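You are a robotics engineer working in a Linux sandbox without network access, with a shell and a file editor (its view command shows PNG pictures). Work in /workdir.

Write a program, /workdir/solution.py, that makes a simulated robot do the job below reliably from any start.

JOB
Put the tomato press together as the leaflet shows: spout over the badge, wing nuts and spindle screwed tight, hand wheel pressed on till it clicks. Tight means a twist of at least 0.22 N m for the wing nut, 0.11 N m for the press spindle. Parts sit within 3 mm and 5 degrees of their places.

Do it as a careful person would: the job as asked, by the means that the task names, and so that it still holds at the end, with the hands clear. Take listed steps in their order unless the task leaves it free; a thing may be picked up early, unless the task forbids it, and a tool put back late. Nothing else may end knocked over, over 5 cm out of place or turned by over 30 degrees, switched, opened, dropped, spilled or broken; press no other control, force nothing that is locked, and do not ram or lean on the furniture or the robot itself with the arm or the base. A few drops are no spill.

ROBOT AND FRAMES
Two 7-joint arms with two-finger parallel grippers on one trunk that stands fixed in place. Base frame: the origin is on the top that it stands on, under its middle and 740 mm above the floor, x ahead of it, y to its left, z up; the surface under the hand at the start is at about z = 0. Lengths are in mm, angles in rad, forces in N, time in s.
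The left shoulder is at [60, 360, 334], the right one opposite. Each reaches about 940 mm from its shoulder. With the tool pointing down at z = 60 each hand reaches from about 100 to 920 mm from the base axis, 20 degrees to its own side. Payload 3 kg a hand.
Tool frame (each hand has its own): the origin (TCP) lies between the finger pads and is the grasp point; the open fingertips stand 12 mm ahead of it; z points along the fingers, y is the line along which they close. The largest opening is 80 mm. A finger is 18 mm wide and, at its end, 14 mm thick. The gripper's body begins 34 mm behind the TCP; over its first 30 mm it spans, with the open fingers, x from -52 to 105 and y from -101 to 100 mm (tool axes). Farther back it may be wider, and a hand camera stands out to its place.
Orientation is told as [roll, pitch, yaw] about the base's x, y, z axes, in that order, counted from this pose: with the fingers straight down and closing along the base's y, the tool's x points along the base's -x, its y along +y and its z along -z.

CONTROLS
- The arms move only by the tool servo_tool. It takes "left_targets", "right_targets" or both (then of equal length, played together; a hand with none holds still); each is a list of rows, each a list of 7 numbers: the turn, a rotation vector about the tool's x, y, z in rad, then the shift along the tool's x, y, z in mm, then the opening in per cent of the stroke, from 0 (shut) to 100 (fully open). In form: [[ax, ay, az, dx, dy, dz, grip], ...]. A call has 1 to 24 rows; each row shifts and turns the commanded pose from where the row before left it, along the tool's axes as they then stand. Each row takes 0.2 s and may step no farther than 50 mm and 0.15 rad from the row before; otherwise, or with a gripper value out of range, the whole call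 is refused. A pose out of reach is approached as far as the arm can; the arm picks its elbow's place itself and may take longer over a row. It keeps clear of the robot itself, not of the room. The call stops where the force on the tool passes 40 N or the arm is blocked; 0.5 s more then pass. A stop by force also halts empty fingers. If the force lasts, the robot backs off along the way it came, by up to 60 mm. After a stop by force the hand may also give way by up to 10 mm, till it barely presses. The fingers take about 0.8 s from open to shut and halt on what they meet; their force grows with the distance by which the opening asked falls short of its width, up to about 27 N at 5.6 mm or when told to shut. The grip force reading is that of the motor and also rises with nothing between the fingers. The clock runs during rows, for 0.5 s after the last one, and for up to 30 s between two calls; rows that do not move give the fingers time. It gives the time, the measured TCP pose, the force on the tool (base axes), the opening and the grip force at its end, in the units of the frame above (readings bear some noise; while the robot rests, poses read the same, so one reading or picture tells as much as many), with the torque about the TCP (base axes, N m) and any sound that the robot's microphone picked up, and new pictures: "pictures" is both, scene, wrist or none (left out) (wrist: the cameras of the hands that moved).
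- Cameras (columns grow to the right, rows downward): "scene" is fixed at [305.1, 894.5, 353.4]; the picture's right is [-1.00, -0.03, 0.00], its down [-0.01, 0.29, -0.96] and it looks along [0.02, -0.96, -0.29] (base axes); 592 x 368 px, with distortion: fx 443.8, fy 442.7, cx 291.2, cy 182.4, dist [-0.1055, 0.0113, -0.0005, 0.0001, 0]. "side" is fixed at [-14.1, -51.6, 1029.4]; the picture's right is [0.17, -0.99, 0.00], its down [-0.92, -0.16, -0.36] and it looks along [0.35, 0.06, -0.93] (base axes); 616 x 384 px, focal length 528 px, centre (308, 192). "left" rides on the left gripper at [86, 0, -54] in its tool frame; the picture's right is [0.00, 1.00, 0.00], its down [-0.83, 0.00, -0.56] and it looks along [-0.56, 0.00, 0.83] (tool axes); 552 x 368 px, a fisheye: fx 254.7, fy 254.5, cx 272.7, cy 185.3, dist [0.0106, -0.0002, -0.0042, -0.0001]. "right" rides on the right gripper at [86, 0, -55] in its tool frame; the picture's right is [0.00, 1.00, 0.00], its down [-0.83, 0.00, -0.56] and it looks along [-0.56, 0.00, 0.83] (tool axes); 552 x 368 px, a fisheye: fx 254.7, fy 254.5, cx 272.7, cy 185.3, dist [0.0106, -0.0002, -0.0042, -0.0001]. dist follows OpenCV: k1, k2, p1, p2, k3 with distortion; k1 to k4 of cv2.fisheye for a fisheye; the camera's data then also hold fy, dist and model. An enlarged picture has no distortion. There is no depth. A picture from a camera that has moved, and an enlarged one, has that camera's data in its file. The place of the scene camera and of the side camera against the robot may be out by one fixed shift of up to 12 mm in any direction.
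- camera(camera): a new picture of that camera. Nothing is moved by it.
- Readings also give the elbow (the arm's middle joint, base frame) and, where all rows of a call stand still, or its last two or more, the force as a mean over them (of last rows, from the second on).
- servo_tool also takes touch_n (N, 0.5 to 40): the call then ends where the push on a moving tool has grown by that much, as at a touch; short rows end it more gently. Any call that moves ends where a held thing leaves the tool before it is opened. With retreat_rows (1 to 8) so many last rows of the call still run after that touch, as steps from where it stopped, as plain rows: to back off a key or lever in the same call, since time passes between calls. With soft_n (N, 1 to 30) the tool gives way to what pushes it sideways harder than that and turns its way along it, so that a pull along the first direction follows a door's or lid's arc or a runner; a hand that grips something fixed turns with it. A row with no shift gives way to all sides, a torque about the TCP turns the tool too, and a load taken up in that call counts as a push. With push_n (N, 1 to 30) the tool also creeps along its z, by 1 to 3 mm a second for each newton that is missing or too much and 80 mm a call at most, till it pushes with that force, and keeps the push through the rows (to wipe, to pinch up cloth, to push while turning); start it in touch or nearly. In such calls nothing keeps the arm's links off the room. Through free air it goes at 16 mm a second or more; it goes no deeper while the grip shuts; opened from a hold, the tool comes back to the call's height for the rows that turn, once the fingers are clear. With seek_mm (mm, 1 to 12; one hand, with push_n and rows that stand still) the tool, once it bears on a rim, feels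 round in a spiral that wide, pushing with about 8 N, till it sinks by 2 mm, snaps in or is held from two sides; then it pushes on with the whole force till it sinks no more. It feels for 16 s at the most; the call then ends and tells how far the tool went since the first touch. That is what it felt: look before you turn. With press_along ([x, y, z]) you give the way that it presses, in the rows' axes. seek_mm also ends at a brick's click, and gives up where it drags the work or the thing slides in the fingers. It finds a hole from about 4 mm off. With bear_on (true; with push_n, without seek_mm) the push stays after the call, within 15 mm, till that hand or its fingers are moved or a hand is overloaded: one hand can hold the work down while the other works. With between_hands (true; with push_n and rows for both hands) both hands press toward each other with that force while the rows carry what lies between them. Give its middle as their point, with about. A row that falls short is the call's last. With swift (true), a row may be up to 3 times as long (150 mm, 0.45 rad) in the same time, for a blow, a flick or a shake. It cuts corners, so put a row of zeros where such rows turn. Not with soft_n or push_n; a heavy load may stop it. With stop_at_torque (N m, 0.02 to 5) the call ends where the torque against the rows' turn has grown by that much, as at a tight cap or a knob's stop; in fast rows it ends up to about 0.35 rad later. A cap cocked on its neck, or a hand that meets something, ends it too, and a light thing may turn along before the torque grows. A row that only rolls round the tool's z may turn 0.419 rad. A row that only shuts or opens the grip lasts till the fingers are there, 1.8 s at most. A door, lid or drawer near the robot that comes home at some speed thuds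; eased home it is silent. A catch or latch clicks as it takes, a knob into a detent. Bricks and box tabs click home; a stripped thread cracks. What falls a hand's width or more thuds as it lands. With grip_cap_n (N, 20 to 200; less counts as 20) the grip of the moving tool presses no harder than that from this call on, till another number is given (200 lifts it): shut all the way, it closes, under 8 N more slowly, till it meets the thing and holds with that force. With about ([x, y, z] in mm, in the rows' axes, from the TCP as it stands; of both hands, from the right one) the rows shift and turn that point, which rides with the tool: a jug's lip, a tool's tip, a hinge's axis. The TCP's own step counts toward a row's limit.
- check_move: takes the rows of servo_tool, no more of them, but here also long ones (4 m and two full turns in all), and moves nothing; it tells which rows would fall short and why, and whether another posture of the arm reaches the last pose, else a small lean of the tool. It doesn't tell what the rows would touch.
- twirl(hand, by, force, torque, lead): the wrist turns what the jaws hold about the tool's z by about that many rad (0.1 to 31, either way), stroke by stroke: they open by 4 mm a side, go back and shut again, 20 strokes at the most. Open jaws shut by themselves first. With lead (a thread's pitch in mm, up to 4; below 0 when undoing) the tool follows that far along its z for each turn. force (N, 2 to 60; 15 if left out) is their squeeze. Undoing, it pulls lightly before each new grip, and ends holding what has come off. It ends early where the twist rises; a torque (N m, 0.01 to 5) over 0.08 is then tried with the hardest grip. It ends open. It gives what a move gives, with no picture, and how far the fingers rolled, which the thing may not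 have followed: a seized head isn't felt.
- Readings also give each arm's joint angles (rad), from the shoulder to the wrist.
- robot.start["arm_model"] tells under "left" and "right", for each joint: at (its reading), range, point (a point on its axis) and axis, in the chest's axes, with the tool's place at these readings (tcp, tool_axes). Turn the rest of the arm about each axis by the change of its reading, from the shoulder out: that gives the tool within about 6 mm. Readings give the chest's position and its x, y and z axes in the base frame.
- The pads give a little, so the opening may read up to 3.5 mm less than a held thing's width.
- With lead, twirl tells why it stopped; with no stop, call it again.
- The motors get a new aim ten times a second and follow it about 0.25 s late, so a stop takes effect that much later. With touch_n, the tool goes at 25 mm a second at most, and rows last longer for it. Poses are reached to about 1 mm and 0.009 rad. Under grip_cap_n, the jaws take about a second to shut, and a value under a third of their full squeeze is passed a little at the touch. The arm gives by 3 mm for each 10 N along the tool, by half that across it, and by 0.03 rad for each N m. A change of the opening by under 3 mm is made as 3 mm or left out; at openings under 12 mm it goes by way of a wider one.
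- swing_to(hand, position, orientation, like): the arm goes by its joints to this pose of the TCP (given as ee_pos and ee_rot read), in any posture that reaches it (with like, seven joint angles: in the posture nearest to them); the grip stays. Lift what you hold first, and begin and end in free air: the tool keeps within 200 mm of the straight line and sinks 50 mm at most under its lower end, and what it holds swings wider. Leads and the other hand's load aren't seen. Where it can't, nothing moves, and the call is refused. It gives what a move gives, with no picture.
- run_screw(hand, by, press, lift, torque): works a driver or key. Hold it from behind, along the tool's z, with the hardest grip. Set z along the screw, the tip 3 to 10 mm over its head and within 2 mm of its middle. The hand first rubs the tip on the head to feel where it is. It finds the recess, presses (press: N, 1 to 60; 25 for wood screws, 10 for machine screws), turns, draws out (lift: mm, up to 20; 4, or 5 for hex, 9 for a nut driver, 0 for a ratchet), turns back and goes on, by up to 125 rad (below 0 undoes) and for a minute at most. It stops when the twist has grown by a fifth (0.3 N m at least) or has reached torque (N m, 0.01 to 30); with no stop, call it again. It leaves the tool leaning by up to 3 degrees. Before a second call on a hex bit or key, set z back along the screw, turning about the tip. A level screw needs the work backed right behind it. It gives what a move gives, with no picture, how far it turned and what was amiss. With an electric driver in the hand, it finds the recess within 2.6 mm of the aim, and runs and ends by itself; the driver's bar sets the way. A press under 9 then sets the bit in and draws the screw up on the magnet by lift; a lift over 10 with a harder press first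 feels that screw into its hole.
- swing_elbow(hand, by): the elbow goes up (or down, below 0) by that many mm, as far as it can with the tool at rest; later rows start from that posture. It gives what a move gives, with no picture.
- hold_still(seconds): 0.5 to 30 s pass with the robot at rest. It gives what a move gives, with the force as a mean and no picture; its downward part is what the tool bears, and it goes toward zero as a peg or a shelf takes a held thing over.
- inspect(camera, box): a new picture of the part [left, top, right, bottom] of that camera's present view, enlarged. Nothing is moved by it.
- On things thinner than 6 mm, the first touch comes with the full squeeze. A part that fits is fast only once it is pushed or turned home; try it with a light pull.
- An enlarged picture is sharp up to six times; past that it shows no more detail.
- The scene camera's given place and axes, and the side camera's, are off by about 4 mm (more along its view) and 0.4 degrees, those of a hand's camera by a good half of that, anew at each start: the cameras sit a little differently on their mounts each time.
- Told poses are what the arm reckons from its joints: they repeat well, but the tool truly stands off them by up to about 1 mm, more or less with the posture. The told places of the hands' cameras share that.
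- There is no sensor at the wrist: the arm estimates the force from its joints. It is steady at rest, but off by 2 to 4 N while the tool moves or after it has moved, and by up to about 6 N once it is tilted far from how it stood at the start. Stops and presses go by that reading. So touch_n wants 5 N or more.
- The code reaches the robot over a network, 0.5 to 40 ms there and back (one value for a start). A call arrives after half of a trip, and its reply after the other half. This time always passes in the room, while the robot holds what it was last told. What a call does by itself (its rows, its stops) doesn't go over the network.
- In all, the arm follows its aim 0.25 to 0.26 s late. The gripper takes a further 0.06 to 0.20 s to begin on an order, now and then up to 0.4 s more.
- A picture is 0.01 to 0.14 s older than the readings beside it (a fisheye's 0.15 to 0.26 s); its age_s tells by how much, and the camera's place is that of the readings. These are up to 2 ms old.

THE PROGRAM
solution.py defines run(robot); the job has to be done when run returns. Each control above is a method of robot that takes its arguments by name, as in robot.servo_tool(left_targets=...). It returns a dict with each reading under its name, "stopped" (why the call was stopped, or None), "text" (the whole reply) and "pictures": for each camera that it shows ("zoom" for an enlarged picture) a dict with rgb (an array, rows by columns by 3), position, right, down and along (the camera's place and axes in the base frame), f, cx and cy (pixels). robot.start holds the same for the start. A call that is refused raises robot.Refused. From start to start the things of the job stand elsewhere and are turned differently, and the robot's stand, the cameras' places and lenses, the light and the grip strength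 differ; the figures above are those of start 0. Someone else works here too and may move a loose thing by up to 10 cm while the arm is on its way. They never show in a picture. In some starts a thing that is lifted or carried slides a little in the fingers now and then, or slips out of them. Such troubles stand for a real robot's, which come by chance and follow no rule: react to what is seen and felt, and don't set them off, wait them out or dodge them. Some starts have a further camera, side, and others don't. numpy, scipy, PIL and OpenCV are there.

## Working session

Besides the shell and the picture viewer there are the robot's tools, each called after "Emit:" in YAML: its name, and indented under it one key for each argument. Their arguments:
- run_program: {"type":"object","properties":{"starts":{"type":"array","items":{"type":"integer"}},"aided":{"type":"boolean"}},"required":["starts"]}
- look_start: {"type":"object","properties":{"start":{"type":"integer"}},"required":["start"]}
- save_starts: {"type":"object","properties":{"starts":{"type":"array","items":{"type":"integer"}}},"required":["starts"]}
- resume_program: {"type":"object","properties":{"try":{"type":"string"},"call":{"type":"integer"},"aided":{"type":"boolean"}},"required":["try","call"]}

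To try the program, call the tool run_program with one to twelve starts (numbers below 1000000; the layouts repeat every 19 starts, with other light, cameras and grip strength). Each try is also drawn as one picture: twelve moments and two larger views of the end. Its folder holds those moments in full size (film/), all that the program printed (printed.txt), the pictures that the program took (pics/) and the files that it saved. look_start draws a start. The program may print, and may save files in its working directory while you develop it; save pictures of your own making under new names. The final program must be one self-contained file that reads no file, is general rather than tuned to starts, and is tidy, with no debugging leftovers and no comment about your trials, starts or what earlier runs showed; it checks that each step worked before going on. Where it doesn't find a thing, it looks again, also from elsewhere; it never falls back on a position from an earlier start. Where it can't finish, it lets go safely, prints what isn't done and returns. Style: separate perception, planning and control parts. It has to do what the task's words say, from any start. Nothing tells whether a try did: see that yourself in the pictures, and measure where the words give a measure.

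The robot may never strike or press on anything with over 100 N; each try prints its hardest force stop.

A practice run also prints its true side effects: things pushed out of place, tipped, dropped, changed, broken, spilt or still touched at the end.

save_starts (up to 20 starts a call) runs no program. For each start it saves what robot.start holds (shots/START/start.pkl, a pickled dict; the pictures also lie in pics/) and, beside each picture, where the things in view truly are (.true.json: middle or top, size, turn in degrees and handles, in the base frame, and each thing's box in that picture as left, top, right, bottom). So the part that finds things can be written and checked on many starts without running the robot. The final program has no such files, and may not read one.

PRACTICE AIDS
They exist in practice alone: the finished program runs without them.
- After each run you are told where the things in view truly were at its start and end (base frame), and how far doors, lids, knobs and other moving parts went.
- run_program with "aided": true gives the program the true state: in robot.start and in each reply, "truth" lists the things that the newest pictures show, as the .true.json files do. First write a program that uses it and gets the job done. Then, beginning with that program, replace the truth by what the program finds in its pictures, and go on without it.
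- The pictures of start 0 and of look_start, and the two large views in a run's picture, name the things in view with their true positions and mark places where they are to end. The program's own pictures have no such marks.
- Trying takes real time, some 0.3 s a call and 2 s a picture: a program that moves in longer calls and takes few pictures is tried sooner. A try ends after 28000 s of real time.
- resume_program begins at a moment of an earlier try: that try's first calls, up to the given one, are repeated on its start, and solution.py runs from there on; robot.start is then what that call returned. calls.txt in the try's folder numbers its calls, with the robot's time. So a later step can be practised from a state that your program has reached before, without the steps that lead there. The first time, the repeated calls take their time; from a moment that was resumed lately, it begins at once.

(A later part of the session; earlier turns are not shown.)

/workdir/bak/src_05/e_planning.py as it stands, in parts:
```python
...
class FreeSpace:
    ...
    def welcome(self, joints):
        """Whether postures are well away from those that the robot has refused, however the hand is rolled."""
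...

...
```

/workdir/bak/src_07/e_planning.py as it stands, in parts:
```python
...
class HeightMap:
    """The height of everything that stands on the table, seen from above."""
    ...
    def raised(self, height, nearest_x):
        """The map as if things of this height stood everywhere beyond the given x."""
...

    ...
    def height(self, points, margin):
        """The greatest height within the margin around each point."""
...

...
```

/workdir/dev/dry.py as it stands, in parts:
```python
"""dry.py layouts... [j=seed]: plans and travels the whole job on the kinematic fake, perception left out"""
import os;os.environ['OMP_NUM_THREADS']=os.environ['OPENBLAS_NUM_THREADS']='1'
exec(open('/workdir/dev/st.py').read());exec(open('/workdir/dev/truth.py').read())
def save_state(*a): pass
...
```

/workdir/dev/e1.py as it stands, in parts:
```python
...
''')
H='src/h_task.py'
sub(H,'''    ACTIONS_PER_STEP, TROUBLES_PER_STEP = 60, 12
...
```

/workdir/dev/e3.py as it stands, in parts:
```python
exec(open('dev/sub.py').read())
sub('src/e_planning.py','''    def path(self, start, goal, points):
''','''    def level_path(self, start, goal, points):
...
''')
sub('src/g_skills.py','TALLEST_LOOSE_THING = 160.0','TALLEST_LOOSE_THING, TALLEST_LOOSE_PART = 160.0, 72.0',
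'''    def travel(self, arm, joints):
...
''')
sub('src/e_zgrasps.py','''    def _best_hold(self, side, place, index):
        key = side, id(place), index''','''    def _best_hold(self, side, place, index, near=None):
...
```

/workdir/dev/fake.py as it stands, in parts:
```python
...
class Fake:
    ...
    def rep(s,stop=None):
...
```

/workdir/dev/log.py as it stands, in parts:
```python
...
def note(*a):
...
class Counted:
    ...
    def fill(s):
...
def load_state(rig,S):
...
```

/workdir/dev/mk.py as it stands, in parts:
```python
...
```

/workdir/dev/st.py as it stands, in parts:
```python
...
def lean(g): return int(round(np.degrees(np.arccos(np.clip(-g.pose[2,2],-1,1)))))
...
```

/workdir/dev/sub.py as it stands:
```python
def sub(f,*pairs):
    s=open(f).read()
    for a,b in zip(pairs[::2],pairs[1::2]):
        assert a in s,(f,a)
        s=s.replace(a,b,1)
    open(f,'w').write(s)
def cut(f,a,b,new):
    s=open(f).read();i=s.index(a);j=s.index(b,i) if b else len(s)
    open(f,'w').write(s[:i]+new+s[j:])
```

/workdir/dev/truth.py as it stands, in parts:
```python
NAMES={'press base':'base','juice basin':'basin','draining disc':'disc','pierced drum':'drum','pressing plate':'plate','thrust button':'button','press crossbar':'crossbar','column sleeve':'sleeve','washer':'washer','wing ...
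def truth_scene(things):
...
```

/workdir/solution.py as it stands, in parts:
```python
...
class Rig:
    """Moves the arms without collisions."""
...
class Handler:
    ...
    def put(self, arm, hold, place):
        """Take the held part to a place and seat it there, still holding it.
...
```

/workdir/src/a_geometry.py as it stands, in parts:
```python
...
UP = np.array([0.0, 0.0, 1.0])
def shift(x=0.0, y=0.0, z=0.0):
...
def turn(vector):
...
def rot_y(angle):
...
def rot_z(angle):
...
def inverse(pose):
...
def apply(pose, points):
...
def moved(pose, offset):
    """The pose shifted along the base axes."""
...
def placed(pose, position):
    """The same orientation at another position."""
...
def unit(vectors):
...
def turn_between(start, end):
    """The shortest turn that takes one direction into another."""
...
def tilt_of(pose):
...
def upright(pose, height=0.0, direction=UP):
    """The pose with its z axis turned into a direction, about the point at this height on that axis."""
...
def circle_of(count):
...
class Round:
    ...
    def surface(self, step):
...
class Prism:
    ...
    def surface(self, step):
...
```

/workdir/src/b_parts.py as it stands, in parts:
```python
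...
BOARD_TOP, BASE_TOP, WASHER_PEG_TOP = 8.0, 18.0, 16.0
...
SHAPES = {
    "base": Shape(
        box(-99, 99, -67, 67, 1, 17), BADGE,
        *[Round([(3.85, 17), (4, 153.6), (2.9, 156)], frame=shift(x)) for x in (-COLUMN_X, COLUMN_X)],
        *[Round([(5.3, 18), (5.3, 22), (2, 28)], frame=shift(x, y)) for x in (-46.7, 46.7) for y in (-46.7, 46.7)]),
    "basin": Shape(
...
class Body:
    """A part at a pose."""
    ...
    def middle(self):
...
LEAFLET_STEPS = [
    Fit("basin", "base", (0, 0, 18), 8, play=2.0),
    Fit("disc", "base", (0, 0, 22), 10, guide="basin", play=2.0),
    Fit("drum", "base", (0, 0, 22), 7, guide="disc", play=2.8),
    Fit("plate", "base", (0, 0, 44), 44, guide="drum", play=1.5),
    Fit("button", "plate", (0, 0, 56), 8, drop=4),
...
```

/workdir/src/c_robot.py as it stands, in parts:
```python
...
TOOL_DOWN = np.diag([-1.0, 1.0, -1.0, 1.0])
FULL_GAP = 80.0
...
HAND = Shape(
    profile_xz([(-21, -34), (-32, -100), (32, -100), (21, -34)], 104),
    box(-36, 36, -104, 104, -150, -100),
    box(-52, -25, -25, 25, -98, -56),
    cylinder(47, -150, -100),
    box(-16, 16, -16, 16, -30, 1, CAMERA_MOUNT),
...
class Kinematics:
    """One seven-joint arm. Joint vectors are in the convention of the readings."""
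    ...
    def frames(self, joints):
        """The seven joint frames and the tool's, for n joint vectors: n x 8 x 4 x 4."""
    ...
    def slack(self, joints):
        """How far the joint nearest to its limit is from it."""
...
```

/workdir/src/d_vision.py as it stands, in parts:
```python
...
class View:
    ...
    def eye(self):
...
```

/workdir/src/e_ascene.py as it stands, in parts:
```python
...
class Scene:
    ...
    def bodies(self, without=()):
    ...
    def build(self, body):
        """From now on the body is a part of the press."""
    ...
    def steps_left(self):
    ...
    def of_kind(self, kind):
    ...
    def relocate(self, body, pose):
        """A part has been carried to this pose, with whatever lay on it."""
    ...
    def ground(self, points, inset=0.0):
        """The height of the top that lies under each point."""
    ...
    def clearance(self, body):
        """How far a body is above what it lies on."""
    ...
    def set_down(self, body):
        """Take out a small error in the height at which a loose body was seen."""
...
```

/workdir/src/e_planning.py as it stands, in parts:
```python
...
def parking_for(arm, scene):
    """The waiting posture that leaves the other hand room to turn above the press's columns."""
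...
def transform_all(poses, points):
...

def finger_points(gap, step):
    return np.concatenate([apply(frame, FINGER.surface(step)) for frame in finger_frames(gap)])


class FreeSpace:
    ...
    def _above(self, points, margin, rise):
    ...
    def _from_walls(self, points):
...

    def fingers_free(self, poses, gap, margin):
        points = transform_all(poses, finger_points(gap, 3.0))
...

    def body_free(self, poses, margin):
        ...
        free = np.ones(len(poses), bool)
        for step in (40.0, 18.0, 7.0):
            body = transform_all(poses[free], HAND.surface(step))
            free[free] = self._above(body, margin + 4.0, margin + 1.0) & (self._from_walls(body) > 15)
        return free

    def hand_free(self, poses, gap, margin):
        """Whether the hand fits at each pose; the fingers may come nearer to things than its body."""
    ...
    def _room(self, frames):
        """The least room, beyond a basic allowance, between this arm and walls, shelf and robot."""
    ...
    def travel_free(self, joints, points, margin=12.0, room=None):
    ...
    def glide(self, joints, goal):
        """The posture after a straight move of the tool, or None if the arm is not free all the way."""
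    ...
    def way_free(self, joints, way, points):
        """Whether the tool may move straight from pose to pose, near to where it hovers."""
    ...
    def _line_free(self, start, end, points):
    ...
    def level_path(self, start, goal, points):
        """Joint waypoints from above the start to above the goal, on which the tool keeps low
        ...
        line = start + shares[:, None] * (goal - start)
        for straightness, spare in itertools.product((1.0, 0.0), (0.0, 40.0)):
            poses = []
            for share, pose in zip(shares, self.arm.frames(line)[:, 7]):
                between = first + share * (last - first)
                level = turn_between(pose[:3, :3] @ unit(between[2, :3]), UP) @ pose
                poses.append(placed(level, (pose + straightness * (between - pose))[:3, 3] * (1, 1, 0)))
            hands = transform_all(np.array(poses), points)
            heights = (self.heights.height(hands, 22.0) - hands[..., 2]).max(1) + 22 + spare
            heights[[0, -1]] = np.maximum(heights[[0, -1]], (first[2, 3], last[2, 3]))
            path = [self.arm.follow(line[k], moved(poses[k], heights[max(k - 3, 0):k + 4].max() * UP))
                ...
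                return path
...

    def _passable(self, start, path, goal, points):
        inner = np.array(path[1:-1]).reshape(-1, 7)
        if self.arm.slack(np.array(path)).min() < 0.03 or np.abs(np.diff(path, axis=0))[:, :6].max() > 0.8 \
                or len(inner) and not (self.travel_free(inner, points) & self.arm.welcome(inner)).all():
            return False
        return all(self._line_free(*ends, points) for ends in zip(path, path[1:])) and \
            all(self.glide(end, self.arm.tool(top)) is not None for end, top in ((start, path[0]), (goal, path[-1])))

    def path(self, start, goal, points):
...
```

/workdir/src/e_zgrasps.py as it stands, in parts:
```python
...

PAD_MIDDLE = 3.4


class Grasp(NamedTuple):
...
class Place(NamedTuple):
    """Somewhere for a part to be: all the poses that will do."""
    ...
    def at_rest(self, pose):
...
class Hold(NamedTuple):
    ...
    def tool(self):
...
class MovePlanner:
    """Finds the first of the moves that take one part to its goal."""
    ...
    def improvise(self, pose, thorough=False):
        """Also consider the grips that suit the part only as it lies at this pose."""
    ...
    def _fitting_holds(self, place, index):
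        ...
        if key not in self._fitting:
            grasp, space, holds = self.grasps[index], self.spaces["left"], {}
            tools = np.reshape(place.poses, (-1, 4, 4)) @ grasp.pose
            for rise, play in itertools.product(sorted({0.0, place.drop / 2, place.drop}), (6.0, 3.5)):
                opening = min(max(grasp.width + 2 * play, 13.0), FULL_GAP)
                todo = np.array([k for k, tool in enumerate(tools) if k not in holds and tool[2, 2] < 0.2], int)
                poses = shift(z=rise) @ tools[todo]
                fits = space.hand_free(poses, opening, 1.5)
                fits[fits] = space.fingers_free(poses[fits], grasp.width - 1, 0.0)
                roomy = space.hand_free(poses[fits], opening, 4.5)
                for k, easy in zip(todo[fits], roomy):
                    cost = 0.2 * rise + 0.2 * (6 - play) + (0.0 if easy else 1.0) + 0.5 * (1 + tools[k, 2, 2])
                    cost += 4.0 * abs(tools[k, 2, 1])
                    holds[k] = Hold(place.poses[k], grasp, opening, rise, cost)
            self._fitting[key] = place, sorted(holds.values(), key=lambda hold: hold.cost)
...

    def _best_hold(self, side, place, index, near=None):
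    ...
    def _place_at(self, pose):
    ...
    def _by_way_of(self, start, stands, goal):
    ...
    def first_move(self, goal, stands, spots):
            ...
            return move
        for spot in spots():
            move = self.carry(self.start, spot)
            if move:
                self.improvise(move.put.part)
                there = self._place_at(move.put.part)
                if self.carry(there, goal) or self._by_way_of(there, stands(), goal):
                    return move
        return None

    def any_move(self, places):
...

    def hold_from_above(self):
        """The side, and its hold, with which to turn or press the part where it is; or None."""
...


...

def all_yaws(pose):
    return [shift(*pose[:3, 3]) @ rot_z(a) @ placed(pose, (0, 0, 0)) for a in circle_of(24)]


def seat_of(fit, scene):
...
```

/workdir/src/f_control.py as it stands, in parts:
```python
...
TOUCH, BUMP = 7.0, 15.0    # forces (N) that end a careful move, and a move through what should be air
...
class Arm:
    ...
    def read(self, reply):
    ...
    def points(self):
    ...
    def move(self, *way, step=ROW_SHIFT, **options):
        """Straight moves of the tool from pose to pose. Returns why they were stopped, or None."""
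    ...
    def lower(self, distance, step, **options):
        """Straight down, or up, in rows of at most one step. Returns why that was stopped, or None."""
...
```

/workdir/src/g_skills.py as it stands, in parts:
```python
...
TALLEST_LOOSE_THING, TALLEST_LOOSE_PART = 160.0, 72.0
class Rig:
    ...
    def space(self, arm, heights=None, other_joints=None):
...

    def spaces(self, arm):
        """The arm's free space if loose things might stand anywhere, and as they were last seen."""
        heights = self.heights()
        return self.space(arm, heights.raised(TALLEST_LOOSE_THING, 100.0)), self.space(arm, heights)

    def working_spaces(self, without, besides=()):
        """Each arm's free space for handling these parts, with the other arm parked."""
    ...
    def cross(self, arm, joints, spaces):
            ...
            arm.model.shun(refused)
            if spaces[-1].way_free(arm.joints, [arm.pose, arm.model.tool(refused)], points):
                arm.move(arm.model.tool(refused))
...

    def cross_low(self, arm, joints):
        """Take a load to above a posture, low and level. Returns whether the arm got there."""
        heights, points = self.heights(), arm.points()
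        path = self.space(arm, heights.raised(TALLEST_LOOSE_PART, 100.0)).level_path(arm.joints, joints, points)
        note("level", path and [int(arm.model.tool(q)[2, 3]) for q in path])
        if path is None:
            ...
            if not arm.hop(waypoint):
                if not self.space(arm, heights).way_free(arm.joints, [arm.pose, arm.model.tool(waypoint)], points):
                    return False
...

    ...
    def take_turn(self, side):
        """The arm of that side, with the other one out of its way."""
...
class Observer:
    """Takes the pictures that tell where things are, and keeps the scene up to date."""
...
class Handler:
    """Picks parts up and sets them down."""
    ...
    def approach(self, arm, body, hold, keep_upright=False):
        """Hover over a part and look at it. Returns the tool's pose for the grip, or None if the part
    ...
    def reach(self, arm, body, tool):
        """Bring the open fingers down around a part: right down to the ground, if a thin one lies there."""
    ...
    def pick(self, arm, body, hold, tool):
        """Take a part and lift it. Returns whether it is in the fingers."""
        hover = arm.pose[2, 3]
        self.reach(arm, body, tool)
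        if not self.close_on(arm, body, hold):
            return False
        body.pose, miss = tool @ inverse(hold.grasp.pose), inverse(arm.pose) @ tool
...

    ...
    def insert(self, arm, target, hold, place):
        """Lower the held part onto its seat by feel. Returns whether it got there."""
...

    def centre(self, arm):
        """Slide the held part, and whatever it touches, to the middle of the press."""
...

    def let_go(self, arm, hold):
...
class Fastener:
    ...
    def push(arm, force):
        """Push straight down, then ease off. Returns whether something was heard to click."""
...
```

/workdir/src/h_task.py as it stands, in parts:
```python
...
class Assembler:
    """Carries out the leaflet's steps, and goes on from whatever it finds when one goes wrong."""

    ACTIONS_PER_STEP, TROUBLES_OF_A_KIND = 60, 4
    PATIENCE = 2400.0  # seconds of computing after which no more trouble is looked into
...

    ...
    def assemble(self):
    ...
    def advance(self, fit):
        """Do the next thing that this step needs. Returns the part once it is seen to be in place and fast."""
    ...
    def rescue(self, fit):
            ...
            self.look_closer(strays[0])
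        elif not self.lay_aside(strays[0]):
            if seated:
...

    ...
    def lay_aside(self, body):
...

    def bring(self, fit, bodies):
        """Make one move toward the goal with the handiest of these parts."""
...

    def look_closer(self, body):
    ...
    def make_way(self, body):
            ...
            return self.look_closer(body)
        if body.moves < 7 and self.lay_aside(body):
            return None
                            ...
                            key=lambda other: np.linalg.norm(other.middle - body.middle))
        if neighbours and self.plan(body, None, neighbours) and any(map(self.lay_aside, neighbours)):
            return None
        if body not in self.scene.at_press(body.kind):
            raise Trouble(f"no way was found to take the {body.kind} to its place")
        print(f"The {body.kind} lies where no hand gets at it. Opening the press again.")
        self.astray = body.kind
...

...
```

```bash
cd /workdir && cat > dev/e4.py <<'EOF'
exec(open('dev/sub.py').read())
sub('src/e_planning.py','''        for straightness, spare in itertools.product((1.0, 0.0), (0.0, 40.0)):
            poses = []
            for share, pose in zip(shares, self.arm.frames(line)[:, 7]):
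                between = first + share * (last - first)
                level = turn_between(pose[:3, :3] @ unit(between[2, :3]), UP) @ pose
                poses.append(placed(level, (pose + straightness * (between - pose))[:3, 3] * (1, 1, 0)))
            hands = transform_all(np.array(poses), points)
            heights = (self.heights.height(hands, 22.0) - hands[..., 2]).max(1) + 22 + spare
''','''        for bow, straightness in itertools.product((0.0, 60.0, -60.0), (1.0, 0.0)):
            poses = []
            for share, pose in zip(shares, self.arm.frames(line)[:, 7]):
                between = first + share * (last - first)
                level = turn_between(pose[:3, :3] @ unit(between[2, :3]), UP) @ pose
                spot = (pose + straightness * (between - pose))[:3, 3] * (1, 1, 0)
                outward = unit(spot - self.arm.shoulder * (1, 1, 0))
                poses.append(placed(level, spot + bow * math.sin(math.pi * share) * outward))
            hands = transform_all(np.array(poses), points)
            heights = (self.heights.height(hands, 22.0) - hands[..., 2]).max(1) + 22
''','''        inner = np.array(path[1:-1]).reshape(-1, 7)
        if self.arm.slack(np.array(path)).min() < 0.03 or np.abs(np.diff(path, axis=0))[:, :6].max() > 0.8 \\
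                or len(inner) and not (self.travel_free(inner, points) & self.arm.welcome(inner)).all():
            return False
        return all(self._line_free(*ends, points) for ends in zip(path, path[1:])) and \\
            all(self.glide(end, self.arm.tool(top)) is not None for end, top in ((start, path[0]), (goal, path[-1])))
''','''        room = min(9.0, self._room(self.arm.frames([start, goal])).min() - 1)
        return (self.arm.slack(np.array(path)).min() > 0.03 and np.abs(np.diff(path, axis=0))[:, :6].max() < 0.8
                and self.travel_free(path, points, 9.0, room).all() and self.arm.welcome(path)[1:-1].all()
                and all(self._line_free(*ends, points) for ends in zip(path, path[1:]))
                and all(self.glide(end, self.arm.tool(top)) is not None for end, top in ((start, path[0]), (goal, path[-1]))))
''')
sub('src/g_skills.py','''        heights, points = self.heights(), arm.points()
        path = self.space(arm, heights.raised(TALLEST_LOOSE_PART, 100.0)).level_path(arm.joints, joints, points)
''','''        spaces, points = self.spaces(arm, TALLEST_LOOSE_PART), arm.points()
        path = next(filter(None, (space.level_path(arm.joints, joints, points) for space in spaces)), None)
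''','''self.space(arm, heights).way_free(''','''spaces[-1].way_free(''',
'''    def spaces(self, arm):''','''    def spaces(self, arm, tallest=TALLEST_LOOSE_THING):''',
'''self.space(arm, heights.raised(TALLEST_LOOSE_THING, 100.0)), self''','''self.space(arm, heights.raised(tallest, 100.0)), self''')
EOF
python3 dev/e4.py
(python3 dev/w3.py 7 3 > /tmp/d1.txt 2>&1 &) ; python3 dev/w3.py 11 5| sed 's/\.00//g;s/  */ /g' | grep " ok " ; sleep 3; sed 's/\.00//g;s/  */ /g' /tmp/d1.txt | cut -c1-260
```

```text
11 0 ok 49s L>NO L>117 disc:l45> L>NO L>238 L>NO L>193 L>277 L>285 L>192 L>204 L>204 L>117 nut:r45> L>218 L>NO nut:l75>!9 L>218 L>NO spin:r50> L>238 L>NO whee:r45> L>NO
5 0 ok 42s L>200 L>116 disc:l30> L>NO L>154 L>159 L>158 L>285 L>285 L>198 L>202 L>204 L>119 nut:r45> L>217 L>NO nut:r45>!10 L>NO L>141 spin:r75> L>235 L>244
left [472 402 71] [285 59 201] [-0 0.20 -0.10 2.70 0.10 0.30 -2] [-1 0.80 1.90 2.70 -0.90 1 -3.60] ['jump', 'jump', 'jump', 'slack']
left [472 402 71] [285 59 201] [-0 0.20 -0.10 2.70 0.10 0.30 -2] [-1 0.80 1.90 2.70 -0.90 1 -3.60] ['jump', 'jump', 'jump', 'slack']
left [301 434 74] [285 59 88] [ 0.40 0.30 -0.90 2.70 -2.40 -0.30 1.40] [-0.60 0.50 1.30 2.70 -1 0.50 0.90] ['slack', 'slack']
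left [301 434 74] [285 59 88] [ 0.40 0.30 -0.90 2.70 -2.40 -0.30 1.40] [-0.60 0.50 1.30 2.70 -1 0.50 0.90] ['slack', 'slack']
right [282 279 102] [285 59 157] [ 0.70 0.80 0.70 1.70 -0.60 0.90 -2.90] [ 0.50 0.10 0.60 2.50 -0.10 0.60 -3] ['room', 'room', 'room', 'line[1, 1, 1]', 'line[0, 1, 1]', 'line[0, 1, 1]']
left [ 250 -323 69] [286 58 161] [ 0.90 0.80 0.40 1.70 -0.10 0.50 -0.90] [ 0.50 -0.10 0.40 2.60 0.10 0.90 -3.10] ['line[1, 1, 1, 1, 1]', 'line[1, 1, 1, 1, 1]', 'line[1, 1, 1, 1, 1]', 'room', 'line[1, 1, 1, 1, 1]', 'line[1, 1, 1, 1, 1]']
left [ 237 -256 68] [ 305 -186 88] [ 1 0.70 0.30 1.80 -0.30 0.70 -0.80] [ 0.70 0.60 0.50 2 -0.40 0.60 -3.30] ['line[1, 1, 1]', 'line[1, 1, 1]', 'room', 'room', 'line[1, 1, 1]', 'line[1, 1, 1]']
left [ 305 -186 168] [ 357 -212 109] [ 1.50 0.30 -0.30 2.20 0.50 0.40 -0.80] [ 1.30 0.70 0 1.90 -1.60 1.20 -0.60] ['room', 'room', 'room', 'room', 'room', 'room']
left [ 305 -186 168] [ 357 -212 109] [ 1.50 0.30 -0.30 2.20 0.50 0.40 -0.80] [ 1.30 0.70 0 1.90 -1.60 1.20 -0.60] ['room', 'room', 'room', 'room', 'room', 'room']
left [ 332 -346 68] [284 59 244] [ 1.10 1 0.20 1.20 -0.20 1 -0.20] [ 0.50 -0.40 0.50 2.70 0.30 0.80 0.70] ['line[1, 1, 1, 1, 1]', 'room', 'room', 'room', 'line[1, 1, 1, 1, 1]', 'line[1, 1, 1, 1, 1]']
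7 0 ok 43s L>NO L>NO L>238 L>227 L>193 L>285 L>285 L>192 L>202 L>204 L>114 nut:r60> L>218 L>175 nut:l60>!9 L>217 L>88 spin:l90> L>NO spin:l75> L>238 L>244
left [466 406 71] [245 56 201] [-0 0.20 -0.10 2.70 0 0.30 -1] [-1.10 0.70 2.10 2.80 -0.80 0.90 -1.30] ['jump', 'jump', 'jump', 'jump']
left [466 406 71] [245 56 201] [-0 0.20 -0.10 2.70 0 0.30 -1] [-1.10 0.70 2.10 2.80 -0.80 0.90 -1.30] ['jump', 'jump', 'jump', 'jump']
left [ 234 -288 67] [245 56 159] [ 0.70 0.90 0.70 1.70 -0.80 0.90 -0.60] [ 0.80 -0.20 0.30 2.90 0.10 0.50 0.10] ['line[1, 1, 1, 1]', 'line[1, 1, 1, 1]', 'line[1, 1, 1, 1]', 'line[1, 1, 1, 1]', 'line[1, 1, 1, 1]', 'line[1, 1, 1, 1]']
left [ 352 -288 76] [245 56 244] [ 0.90 0.80 0.20 1.50 -0.20 0.80 -1.10] [ 0.50 -0.50 0.60 2.80 0.40 0.90 0.70] ['line[1, 1, 1, 1, 1]', 'line[1, 1, 1, 1, 1]', 'line[1, 1, 1, 1, 1]', 'room', 'line[1, 1, 1, 1, 1]', 'line[1, 1, 1, 1, 1]']
3 0 ok 37s L>NO L>168 L>157 L>159 L>158 L>285 L>285 L>192 L>204 L>202 L>117 nut:r60> L>217 L>118 nut:r60> L>217 L>108 spin:l90> L>130 spin:r60> L>235 L>244
```

```bash
cd /workdir && cat > dev/e5.py <<'EOF'
exec(open('dev/sub.py').read())
sub('src/e_planning.py','''for bow, straightness in itertools.product((0.0, 60.0, -60.0), (1.0, 0.0)):''','''for straightness in (1.0, 0.0):''',
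'''                spot = (pose + straightness * (between - pose))[:3, 3] * (1, 1, 0)
                outward = unit(spot - self.arm.shoulder * (1, 1, 0))
                poses.append(placed(level, spot + bow * math.sin(math.pi * share) * outward))
''','''                poses.append(placed(level, (pose + straightness * (between - pose))[:3, 3] * (1, 1, 0)))
''')
EOF
python3 dev/e5.py
cat > dev/mc.py <<'EOF'
"""mc.py first count [kinds]: a part falls somewhere on its way; is there a way to its place? (planning only)"""
import sys
A=sys.argv[1:];sys.argv=sys.argv[:1]
import os;os.environ['OMP_NUM_THREADS']=os.environ['OPENBLAS_NUM_THREADS']='1'
exec(open('/workdir/dev/st.py').read());exec(open('/workdir/dev/truth.py').read())
from scipy.optimize import minimize
def save_state(*a): pass
COM={'basin':(0,0,9),'disc':(0,0,5),'plate':(0,0,14),'nut':(0,0,8),'spindle':(0,0,39),'wheel':(0,0,17),'crossbar':(0,0,8.5)}
def settle(body,sc,xy,R,R0):
    H=HeightMap(sc.bodies([body]));P=body.shape.surface(1.5 if body.shape.reach<30 else 3.0)-np.array(COM.get(body.kind,body.shape.middle))
    def rot(v): return turn([v[0],v[1],0])@R0
    def h(v):
        Q=apply(rot(v),P)+[*xy,0];return (H.height(Q,0)-Q[:,2]).max()
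    v=np.zeros(2)
    for step in (.12,.05,.02,.008):
        for _ in range(40):
            c=[v+step*np.array([np.cos(a),np.sin(a)]) for a in circle_of(8)+R.uniform(0,1)];f=[h(x) for x in c]
            if min(f)>=h(v)-1e-3: break
            v=c[int(np.argmin(f))]
    body.pose=shift(*xy,h(v))@rot(v)@shift(*-np.array(COM.get(body.kind,body.shape.middle)))
    Q=body.surface(2.0);touch=Q[Q[:,2]<H.height(Q,0)+.5]
    return (touch[:,2]<sc.ground(touch,-1.5)+1.5).all()
def case(seed,kinds):
    R=np.random.default_rng(seed);n=int(R.integers(19));r=Fake(n);sc=truth_scene(r.start['truth']);rig=Rig(r,sc)
    for b in sc.built: b.pose=placed(upright(b.pose),[*b.pose[:2,3],0])
    for b in sc.loose: sc.set_down(b)
    k=R.choice([i for i,f in enumerate(LEAFLET_STEPS) if f.kind in kinds])
    for f in LEAFLET_STEPS[:k]:
        b=sc.of_kind(f.kind)[0];b.pose=seat_of(f,sc);b.snug=True;sc.build(b)
    fit=LEAFLET_STEPS[k];body=sc.of_kind(fit.kind)[0];a,e=body.middle[:2],seat_of(fit,sc)[:2,3]
    for o in sc.of_kind(fit.kind)[1:]: o.kind='button';o.shape=SHAPES[fit.kind]
    while True:
        xy=a+R.uniform()**2*(e-a)+R.normal(0,R.choice([25,60,150],p=[.5,.35,.15]),2)
        if not(120<xy[0]<sc.walls[0]-body.shape.reach and sc.walls[1]+body.shape.reach<xy[1]<800): continue
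        R0=np.eye(4);R0[:3,:3]=Rotation.random(random_state=R).as_matrix()
        if body.shape.reach>50 and body.kind!='sleeve' and R.uniform()<.7: R0=rot_z(R.uniform(0,6.3))
        if settle(body,sc,xy,R,R0): break
    for s,arm in rig.arms.items(): r.q[s]=parking_for(arm.model,sc).copy();arm.read(r.rep())
    return n,r,rig,sc,fit,body
def trial(seed,kinds):
    T0=time.process_time();n,r,rig,sc,fit,body=case(seed,kinds);out=[];p0=(body.middle.round().astype(int),int(np.degrees(tilt_of(body.pose))),apply(inverse(sc.built[0].pose),body.middle)[:2].round().astype(int))
    A=Assembler(r);A.scene,A.rig=sc,rig;A.observer=O=Observer(rig);A.handler=H=Handler(rig,O);A.TROUBLES_OF_A_KIND=1
    def examine(arm,b): b.examined=True
    O.examine=examine;O.survey=lambda w:None;O.go_above=lambda b:None;body.examined=True
    class Done(Exception): pass
    def carry(b,move):
        arm=rig.arms[move.side];was=b.pose
        sc.relocate(b,move.place.at_rest(move.put.part))
        if b.kind=='wheel' and 0.3<tilt_of(b.pose)<2: b.pose=placed(upright(b.pose),b.middle*(1,1,0)+UP*sc.ground(b.middle[None])) if tilt_of(b.pose)<1 else placed(upright(b.pose,0,unit(b.pose[:3,2]*(1,1,0)+UP*.8)),b.middle+10*UP);b.pose=moved(b.pose,-sc.clearance(b)*UP)
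        out.append('%s:%s%d'%(b.kind[:4],move.side[0],lean(move.pick.grasp))+('!%.0f'%move.cost if move.cost>12 else ''))
        if b is body and move.place.support in sc.built: raise Done
        return arm
    def take_off(f,b): out.append('off:'+b.kind);sc.loose.remove(b)
    def nudge(arm,b,push): out.append('NUDGE');b.pose=moved(b.pose,push.way);b.moves+=1;R=np.random.default_rng(0);settle(b,sc,apply(b.pose,COM.get(b.kind,b.shape.middle))[:2],R,placed(b.pose,(0,0,0)))
    A.carry=carry;H.let_go=lambda *a:None;A.take_off=take_off;H.nudge=nudge;rig.take_turn=lambda s:rig.arms[s]
    class Opened(Exception): pass
    def say(*a):
        if 'Opening' in a[0]: raise Opened
    globals()['print']=say
    try: A.assemble();res='??'
    except Done: res='ok'
    except Opened: res='OPEN'
    except Trouble as t: res='FAIL'
    del globals()['print']
    print(seed,'L%d'%n,res,fit.kind,*p0,'%.0fs'%(time.process_time()-T0),*out,flush=True)
ALL=sorted({f.kind for f in LEAFLET_STEPS})
if A:
    for s in ([int(x) for x in A[0].split(',')] if ',' in A[0] else range(int(A[0]),int(A[0])+int(A[1]))): trial(s,A[2].split(',') if len(A)>2 else ALL)
EOF
(timeout 420 python3 dev/mc.py 0 200 > /tmp/m1.txt 2>&1 &) ; (timeout 420 python3 dev/mc.py 200 200 > /tmp/m2.txt 2>&1 &); sleep 60; cat /tmp/m1.txt /tmp/m2.txt
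```

```text
0 L16 ok washer [269 -43   2] 0 [ 82 -97] 0s wash:r0
200 L0 ok washer [331 -85  24] 32 [-7 70] 6s wash:r41 wash:r15
201 L5 ok wheel [ 312 -142   26] 44 [  93 -180] 2s whee:r45 whee:l0
202 L3 ok button [ 212 -290   11] 152 [-58 342] 41s butt:r101 butt:l62
```

```bash
cd /workdir && cat > dev/e6.py <<'EOF'
exec(open('dev/sub.py').read())
sub('src/e_zgrasps.py','''def all_yaws(pose):''','''def crowding(body, way, scene, heights):
    """How cramped a part would lie after a slide: by things and steps around it, and by where on the table that is."""
    spot = body.middle * (1, 1, 0) + way
    rings = np.array([spot + (body.shape.reach + far) * np.array([math.cos(a), math.sin(a), 0])
                      for far in (3, 12, 30, 60, 100) for a in circle_of(24)])
    steps = np.abs(heights.height(rings, 4.5) - scene.ground(spot[None] + BOARD_TOP * UP))
    return np.sqrt(np.minimum(steps, 100)).mean() + np.linalg.norm(spot - (380, 0.5 * spot[1], 0)) / 50


def pushing_grasps(body, way, space):
    """Poses of the hand with its fingertips behind a part, from which it has room to push the part this way."""
    points, along, grasps = body.surface(2.0), unit(way), []
    for yaw, lean in itertools.product(circle_of(4), np.radians([0, -25, 25, -45, 45])):
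        tool = rot_z(math.atan2(way[1], way[0]) + yaw) @ rot_y(lean) @ TOOL_DOWN
        fingers = apply(tool, finger_points(PUSHING_GAP, 3.0))
        tip = fingers[fingers[:, 2] < fingers[:, 2].min() + 0.5].mean(0)
        low = fingers[fingers[:, 2] < tip[2] + np.ptp(points[:, 2])] - tip
        behind = ((body.middle - points) @ along).max() + (low @ along).max() + 3.0
        tool = moved(tool, body.middle * (1, 1, 0) - behind * along - tip + points[:, 2].min() * UP)
        for rise in (1.2, 1.2 + BOARD_TOP):
            poses = [moved(tool, rise * UP + share * way) for share in np.linspace(0, 1, 8)]
            if rise < np.ptp(points[:, 2]) - 1.5 and space.hand_free(poses, PUSHING_GAP, 1.5).all():
                grasps.append(Grasp(inverse(body.pose) @ poses[0], 0.0))
                break
    return grasps


def plan_push(body, scene, spaces):
    """How to slide a part to where it lies less cramped: the side, its hold, and the way to go; or None."""
    heights, points = spaces["left"].heights, body.surface(3.0)
    ways = [length * np.array([math.cos(a), math.sin(a), 0]) for a in circle_of(16) for length in (25, 50, 80)]
    for way in sorted(ways, key=lambda way: crowding(body, way, scene, heights)):
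        swept = points + np.linspace(0, 1, 12)[1:, None, None] * way
        if (heights.height(swept, 0) > swept[..., 2] + 2.5).any() or not spaces["left"].within_walls(swept):
            continue
        grasps = pushing_grasps(body, way, spaces["left"])
        for side, hold in MovePlanner(body, spaces, grasps).holds() if grasps else ():
            if spaces[side].glide(hold.joints, moved(hold.tool, way)) is not None:
                return side, hold, way
    return None


def all_yaws(pose):''',
'''    def hold_from_above(self):''','''    def holds(self):
        """The sides, each with a hold, that get at the part exactly as it lies; the handiest first."""
        place = Place([self.body.pose])
        holds = [(side, self._best_hold(side, place, index)) for side in self.spaces for index in range(len(self.grasps))]
        return sorted((found for found in holds if found[1]), key=lambda found: found[1].cost)

    def hold_from_above(self):''',
'''PAD_MIDDLE = 3.4
''','''PAD_MIDDLE = 3.4
PUSHING_GAP = 13.0    # the least opening that is used
''','''max(grasp.width + 2 * play, 13.0)''','''max(grasp.width + 2 * play, PUSHING_GAP)''')
sub('src/e_planning.py','''    def fingers_free(self, poses, gap, margin):''','''    def within_walls(self, points):
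        return self._from_walls(points).min() > 0

    def fingers_free(self, poses, gap, margin):''')
sub('src/g_skills.py','''    def centre(self, arm):''','''    def nudge(self, arm, body, hold, way):
        """Push a part over the ground with the fingertips."""
        tool = self.approach(arm, body, hold)
        if tool is None:
            return
        if not self.reach(arm, body, tool):
            arm.lower(-0.5, 1.0)
        start = arm.pose
        arm.move(moved(start, way), step=4.0, touch_n=BUMP)
        self.scene.relocate(body, moved(body.pose, (arm.pose - start)[:3, 3] * (1, 1, 0) - 3 * unit(way)))
        body.examined = False
        arm.move(moved(arm.pose, -4 * unit(way)))
        self.let_go(arm, hold)

    def centre(self, arm):''')
sub('src/h_task.py','''    def bring(self, fit, bodies):''','''    def push_aside(self, body):
        """Slide a part to where it lies less cramped. Returns whether there is a way to do so."""
        push = body.moves < self.MOVES_PER_PART and plan_push(body, self.scene, self.rig.working_spaces([body]))
        if push:
            note("===== push", body.kind, body.middle, push[0], push[2], push[1].tool[:3, 2])
            self.handler.nudge(self.rig.take_turn(push[0]), body, *push[1:])
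        return bool(push)

    def bring(self, fit, bodies):''',
'''        if body.moves < 7 and self.lay_aside(body):''','''        if body.moves < self.MOVES_PER_PART and self.lay_aside(body):''',
'''any(map(self.lay_aside, neighbours)):
            return None
''','''any(map(self.lay_aside, neighbours)):
            return None
        if self.push_aside(body):
            return None
''','''        elif not self.lay_aside(strays[0]):''','''        elif not (self.lay_aside(strays[0]) or self.push_aside(strays[0])):''',
'''    ACTIONS_PER_STEP, TROUBLES_OF_A_KIND = 60, 4''','''    ACTIONS_PER_STEP, MOVES_PER_PART, TROUBLES_OF_A_KIND = 60, 9, 4''')
sub('src/g_skills.py','''        if not self.reach(arm, body, tool):
            arm.lower(-0.5, 1.0)
''','''        self.reach(arm, body, tool)
        arm.lower(-0.5, 1.0)
''')
EOF
sleep 200; cat /tmp/m1.txt /tmp/m2.txt | grep -v " ok .* [0-9]s "; cat /tmp/m1.txt /tmp/m2.txt | wc -l
```

```text
202 L3 ok button [ 212 -290   11] 152 [-58 342] 41s butt:r101 butt:l62
4
```

```bash
cd /workdir && pkill -f mc.py; python3 dev/e6.py; cat > /tmp/fh.py <<'EOF'
import faulthandler,sys;faulthandler.dump_traceback_later(15,exit=True)
sys.argv=['mc']+sys.argv[1:];exec(open('dev/mc.py').read())
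EOF
(python3 /tmp/fh.py 1 1 2>&1 | head -14 > /tmp/o1 &) ; python3 /tmp/fh.py 203 1 2>&1 | head -14; sleep 1; cat /tmp/o1
```

```text
Timeout (0:00:15)!
Thread 0x00007f0aac0f4780 (most recent call first):
  File "<string>", line 1796 in pad_contacts
  File "<string>", line 1824 in improvised_grasps
  File "<string>", line 1914 in improvise
  File "<string>", line 2003 in first_move
  File "<string>", line 2034 in search
  File "<string>", line 2041 in plan_move
  File "<string>", line 3034 in plan
  File "<string>", line 3079 in bring
  File "<string>", line 2992 in advance
  File "<string>", line 2967 in assemble
  File "<string>", line 60 in trial
  File "<string>", line 68 in <module>
Timeout (0:00:15)!
Thread 0x00007f384b33f780 (most recent call first):
  File "<string>", line 50 in apply
  File "<string>", line 1447 in finger_points
  File "<string>", line 1478 in fingers_free
  File "<string>", line 1492 in hand_free
  File "<string>", line 1934 in _fitting_holds
  File "<string>", line 1967 in carry
  File "<string>", line 2005 in first_move
  File "<string>", line 2034 in search
  File "<string>", line 2041 in plan_move
  File "<string>", line 3034 in plan
  File "<string>", line 3079 in bring
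  File "<string>", line 2992 in advance
```

```bash
cd /workdir && python3 - <<'EOF'
s=open('dev/mc.py').read()
s=s.replace("    try: A.assemble();res='??'","    import signal\n    def al(*a): raise TimeoutError\n    signal.signal(signal.SIGALRM,al);signal.alarm(int(os.environ.get('CAP',40)))\n    try: A.assemble();res='??'\n    except TimeoutError: res='SLOW'").replace("    del globals()['print']","    signal.alarm(0);del globals()['print']")
open('dev/mc.py','w').write(s)
EOF
(CAP=25 python3 -m cProfile -s cumtime dev/mc.py 1 1 2>&1 | head -40 | cut -c1-130 > /tmp/o1 &) ; CAP=25 python3 -m cProfile -s cumtime dev/mc.py 203 1 2>&1 | head -40| cut -c1-130; sleep 1; cat /tmp/o1
```

```text
203 L6 SLOW nut [ 458 -420   15] 119 [377 163] 24s
         14616306 function calls (14600129 primitive calls) in 25.809 seconds

   Ordered by: cumulative time

   ncalls  tottime  percall  cumtime  percall filename:lineno(function)
    517/1    0.077    0.000   25.814   25.814 {built-in method builtins.exec}
        1    0.000    0.000   25.814   25.814 mc.py:1(<module>)
        1    0.002    0.002   25.127   25.127 mc.py:40(trial)
        1    0.000    0.000   25.000   25.000 <string>:2952(assemble)
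        1    0.000    0.000   25.000   25.000 <string>:2978(advance)
        1    0.000    0.000   24.999   24.999 <string>:3076(bring)
        1    0.000    0.000   24.999   24.999 <string>:3031(plan)
        1    0.000    0.000   24.975   24.975 <string>:2026(plan_move)
        1    0.000    0.000   24.464   24.464 <string>:2033(search)
        1    0.000    0.000   24.464   24.464 <string>:1995(first_move)
      825    0.079    0.000   19.136    0.023 <string>:1963(carry)
   138739    0.657    0.000   17.306    0.000 <string>:1924(_fitting_holds)
    53107    0.151    0.000   14.090    0.000 <string>:1489(hand_free)
       12    0.001    0.000    9.319    0.777 <string>:1985(_by_way_of)
    79602    0.224    0.000    8.653    0.000 <string>:1477(fingers_free)
    53778    0.749    0.000    8.458    0.000 <string>:1481(body_free)
   241146    0.629    0.000    8.332    0.000 <string>:1460(_above)
   244427    0.971    0.000    7.360    0.000 <string>:971(height)
   244783    2.127    0.000    6.293    0.000 <string>:967(cells)
       12    0.004    0.000    5.180    0.432 <string>:1908(improvise)
       12    0.313    0.026    5.171    0.431 <string>:1811(improvised_grasps)
   490115    0.490    0.000    3.897    0.000 fromnumeric.py:2241(clip)
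      336    3.324    0.010    3.626    0.011 <string>:1784(pad_contacts)
   501583    0.267    0.000    3.536    0.000 fromnumeric.py:51(_wrapfunc)
    79848    0.321    0.000    3.415    0.000 <string>:1446(finger_points)
   490101    0.193    0.000    3.074    0.000 {method 'clip' of 'numpy.ndarray' objects}
   490115    2.002    0.000    2.881    0.000 _methods.py:98(_clip)
   242240    1.922    0.000    2.695    0.000 <string>:1435(transform_all)
    79848    0.214    0.000    1.738    0.000 <string>:421(finger_frames)
      292    0.002    0.000    1.665    0.006 <string>:1944(_best_hold)
  235/234    0.000    0.000    1.662    0.007 {built-in method builtins.next}
      227    0.000    0.000    1.661    0.007 <string>:1951(<genexpr>)
      251    0.001    0.000    1.661    0.007 <string>:1949(<genexpr>)
   242576    1.134    0.000    1.646    0.000 <string>:1463(_from_walls)
1 L8 SLOW crossbar [ 444 -247   20] 179 [312 157] 24s
         8792123 function calls (8775946 primitive calls) in 25.838 seconds

   Ordered by: cumulative time

   ncalls  tottime  percall  cumtime  percall filename:lineno(function)
    517/1    0.076    0.000   25.843   25.843 {built-in method builtins.exec}
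        1    0.000    0.000   25.843   25.843 mc.py:1(<module>)
        1    0.001    0.001   25.165   25.165 mc.py:40(trial)
        1    0.000    0.000   25.001   25.001 <string>:2952(assemble)
        1    0.000    0.000   25.001   25.001 <string>:2978(advance)
        1    0.000    0.000   25.000   25.000 <string>:3076(bring)
        1    0.000    0.000   25.000   25.000 <string>:3031(plan)
        1    0.000    0.000   24.975   24.975 <string>:2026(plan_move)
        1    0.000    0.000   23.339   23.339 <string>:2033(search)
        1    0.000    0.000   23.339   23.339 <string>:1995(first_move)
      243    0.034    0.000   12.662    0.052 <string>:1963(carry)
       12    0.003    0.000   11.728    0.977 <string>:1908(improvise)
       12    0.373    0.031   11.722    0.977 <string>:1811(improvised_grasps)
    17845    0.272    0.000    8.093    0.000 <string>:1481(body_free)
     1372    0.012    0.000    6.980    0.005 <string>:1944(_best_hold)
  903/902    0.001    0.000    6.953    0.008 {built-in method builtins.next}
     1160    0.002    0.000    6.951    0.006 <string>:1951(<genexpr>)
     1332    0.007    0.000    6.949    0.005 <string>:1949(<genexpr>)
      171    5.401    0.032    5.878    0.034 <string>:1784(pad_contacts)
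    80361    0.392    0.000    5.828    0.000 <string>:1460(_above)
    35295    0.189    0.000    5.618    0.000 <string>:1924(_fitting_holds)
    83517    1.230    0.000    5.515    0.000 <string>:971(height)
    17505    0.055    0.000    4.769    0.000 <string>:1489(hand_free)
    85151    2.290    0.000    4.254    0.000 <string>:967(cells)
      528    0.010    0.000    3.980    0.008 <string>:1954(_with_hover)
      425    0.009    0.000    3.185    0.007 <string>:1601(rise_clear)
     1332    0.044    0.000    2.958    0.002 <string>:1544(ranked_postures)
    26045    0.071    0.000    2.521    0.000 <string>:1477(fingers_free)
    85969    2.198    0.000    2.486    0.000 <string>:1435(transform_all)
      425    0.019    0.000    2.470    0.006 <string>:1579(glide)
     6592    0.727    0.000    2.108    0.000 <string>:472(frames)
     1580    0.014    0.000    1.892    0.001 <string>:1517(arm_free)
     2804    0.235    0.000    1.881    0.001 <string>:1496(_room)
   292558    1.754    0.000    1.754    0.000 {method 'reduce' of 'numpy.ufunc' objects}
```

```bash
cd /workdir && cat > dev/e7.py <<'EOF'
exec(open('dev/sub.py').read())
sub('src/e_planning.py','''def finger_points(gap, step):''','''@functools.lru_cache(256)
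def finger_points(gap, step):''',
'''        for step in (40.0, 18.0, 7.0):
            body = transform_all(poses[free], HAND.surface(step))
            free[free] = self._above(body, margin + 4.0, margin + 1.0) & (self._from_walls(body) > 15)
''','''        for step in (40.0, 18.0, 7.0):
            if free.any():
                body = transform_all(poses[free], HAND.surface(step))
                free[free] = self._above(body, margin + 4.0, margin + 1.0) & (self._from_walls(body) > 15)
''')
sub('src/e_zgrasps.py','''            grasp, space, holds = self.grasps[index], self.spaces["left"], {}
            tools = np.reshape(place.poses, (-1, 4, 4)) @ grasp.pose
            for rise, play in itertools.product(sorted({0.0, place.drop / 2, place.drop}), (6.0, 3.5)):
                opening = min(max(grasp.width + 2 * play, PUSHING_GAP), FULL_GAP)
                todo = np.array([k for k, tool in enumerate(tools) if k not in holds and tool[2, 2] < 0.2], int)
                poses = shift(z=rise) @ tools[todo]
                fits = space.hand_free(poses, opening, 1.5)
                fits[fits] = space.fingers_free(poses[fits], grasp.width - 1, 0.0)
''','''            grasp, space, holds = self.grasps[index], self.spaces["left"], {}
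            tools = np.reshape(place.poses, (-1, 4, 4)) @ grasp.pose
            lowest = (tools[:, 2] @ HAND_OUTLINE.T).min(1) + place.drop
            hopeful = np.flatnonzero((tools[:, 2, 2] < 0.2) & (lowest > 0))
            for rise, play in itertools.product(sorted({0.0, place.drop / 2, place.drop}), (6.0, 3.5)):
                opening = min(max(grasp.width + 2 * play, PUSHING_GAP), FULL_GAP)
                todo = np.array([k for k in hopeful if k not in holds], int)
                poses = shift(z=rise) @ tools[todo]
                fits = space.hand_free(poses, opening, 1.5) if len(todo) else []
                if not any(fits):
                    continue
                fits[fits] = space.fingers_free(poses[fits], grasp.width - 1, 0.0)
''','''PUSHING_GAP = 13.0    # the least opening that is used
''','''PUSHING_GAP = 13.0    # the least opening that is used
HAND_OUTLINE = np.insert(Kinematics.HAND_CORNERS, 3, 1.0, axis=1)
''','''        for spot in spots():
            move = self.carry(self.start, spot)
            if move:
                self.improvise(move.put.part)
                there = self._place_at(move.put.part)
                if self.carry(there, goal) or self._by_way_of(there, stands(), goal):
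                    return move
        return None
''','''        for move in itertools.islice(filter(None, (self.carry(self.start, spot) for spot in spots())), 12):
            onward = MovePlanner(Body(self.body.kind, move.put.part), self.spaces)
            onward.improvise(move.put.part)
            if onward.carry(onward.start, goal) or onward._by_way_of(onward.start, stands(), goal):
                return move
        return None
''')
EOF
python3 dev/e7.py; grep -n "HAND_CORNERS\|def surface" -A3 src/a_geometry.py | head -20; sed -n '/^LOOKS/,/^}/p' src/e_bsearch.py; (timeout 280 python3 dev/mc.py 0 200 > /tmp/m1.txt 2>&1 &) ; (timeout 280 python3 dev/mc.py 200 200 > /tmp/m2.txt 2>&1 &); sleep 100; cat /tmp/m1.txt /tmp/m2.txt
```

```text
137:    def surface(self, step):
138-        low, high = self.outer[[0, -1], 1]
139-        ends = [(np.interp(z, self.inner[:, 1], self.inner[:, 0], left=0, right=0) if len(self.inner) else 0, z)
140-                for z in (low, high)]
--
186:    def surface(self, step):
187-        border = np.concatenate([spaced(a, b, step)[:-1] for a, b in self.sides])
188-        points = [np.c_[border, np.full(len(border), z)] for z in spaced(self.low, self.high, step)]
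189-        axes = [spaced(a, b, step) for a, b in zip(self.outline.min(0), self.outline.max(0))]
--
226:    def surface(self, step):
227-        if step not in self._surfaces:
228-            self._surfaces[step] = np.concatenate([apply(s.frame, s.surface(step)) for s in self.solids])
229-        return self._surfaces[step]
LOOKS = {
    "leaflet": Look("grey", round=False),
    "drying board": Look("grey", round=False),
    "peg board": Look("grey", round=False, mark=Shape(SPINDLE_TUBE), turns=2),
    "base": Look("red", round=False, mark=Shape(BADGE), turns=2),
    "crossbar": Look("red", (0, 13, 26, 90, 180), round=False),
    "basin": Look("grey", (0, 180), mark=Shape(SPOUT), turns=120),
    "drum": Look("grey", (0, 90)),
    "plate": Look("red", (0, 122)),
    "disc": Look("grey", (0, 180, 90)),
    "wheel": Look("grey", (0, 22, 43, 90, 180)),
    "sleeve": Look("grey", (0, 90)),
    "washer": Look("grey", (0, 90)),
    "spindle": Look("grey", (90, 78)),
    "button": Look("brass", (0, 30, 90, 180)),
    "nut": Look("brass", (0, 85, 125, 180), round=False),
}
0 L16 ok washer [269 -43   2] 0 [ 82 -97] 0s wash:r0
1 L8 SLOW crossbar [ 444 -247   20] 179 [312 157] 37s
2 L15 SLOW plate [279 287  28] 124 [140 187] 38s
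3 L15 ok disc [229 361  19] 158 [125 275] 3s disc:l150!15 disc:l0
4 L13 ok wheel [ 330 -493   18] 44 [-193  475] 1s whee:r0
5 L12 ok nut [234  10 152] 90 [-50  -5] 3s nut:r45 nut:l0
200 L0 ok washer [331 -85  24] 32 [-7 70] 5s wash:r41 wash:r15
201 L5 ok wheel [ 312 -142   26] 44 [  93 -180] 2s whee:r45 whee:l0
202 L3 ok button [ 212 -290   11] 152 [-58 342] 19s butt:r101 butt:l62
203 L6 SLOW nut [ 458 -420   15] 119 [377 163] 38s nut:r119
204 L14 ok crossbar [363 -17  20] 60 [144 -79] 2s cros:l75
205 L10 ok spindle [ 239 -137   20] 89 [260 -40] 1s spin:r75 spin:l0
206 L10 ok spindle [ 321 -135   20] 89 [244  40] 2s spin:r75 spin:l0
207 L2 ok plate [268 217  40] 0 [ 26 236] 0s plat:r0
208 L16 ok wheel [ 303 -146   26] 44 [ 145 -185] 3s whee:r15 whee:l0
209 L13 ok plate [240 142  45] 7 [ 99 -95] 3s plat:r0
210 L5 ok nut [313 -54  10] 0 [ 68 -96] 3s nut:r0
211 L3 ok sleeve [327 -82  18] 89 [-115  112] 1s slee:l75
212 L0 OPEN washer [ 274 -107    2] 179 [53 82] 3s
213 L3 ok washer [309 -53   2] 179 [-90  88] 0s wash:r0
214 L0 ok disc [260 282  19] 160 [   0 -303] 3s disc:r150!16 disc:l0
215 L16 ok spindle [ 228 -264   20] 90 [ 108 -320] 4s spin:r90 spin:r60 spin:l0
216 L18 ok spindle [314 -70  19] 90 [  -9 -146] 4s spin:r90 spin:r60 spin:l0
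```

```bash
cd /workdir && sleep 45; cat /tmp/m1.txt /tmp/m2.txt | grep -v " ok .* [0-9]s "; cat /tmp/m1.txt /tmp/m2.txt | wc -l; cat > dev/r2.py <<'EOF'
def run(robot):
    robot=Counted(robot,STATE['calls']).fill();A=Assembler(robot);load_state(A.rig,STATE);sc=A.scene
    def push(b):
        A.look_closer(b);p=b.middle;print('push',b.kind,A.push_aside(b),p,b.middle);A.look_closer(b);print('  seen',b.middle)
    push(sc.of_kind('nut')[0])
    w=sc.of_kind('washer')[0];print(A.lay_aside(w));push(w)
    push(sc.of_kind('spindle')[0])
    for k in range(2):
        fit=sc.steps_left()[0]
        for _ in range(6):
            d=A.advance(fit)
            if d: sc.build(d);break
EOF
ls runs/043_start113/state_00*; python3 dev/mk.py runs/043_start113/state_0056_basin.pkl dev/r2.py; pkill -f mc.py
```

```text
1 L8 SLOW crossbar [ 444 -247   20] 179 [312 157] 37s
2 L15 SLOW plate [279 287  28] 124 [140 187] 38s
6 L8 SLOW crossbar [ 413 -143   24] 96 [208 127] 37s
202 L3 ok button [ 212 -290   11] 152 [-58 342] 19s butt:r101 butt:l62
203 L6 SLOW nut [ 458 -420   15] 119 [377 163] 38s nut:r119
212 L0 OPEN washer [ 274 -107    2] 179 [53 82] 3s
235 L12 OPEN sleeve [214 -52  10] 89 [-113   14] 13s
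44
runs/043_start113/state_0056_basin.pkl
call 56
```

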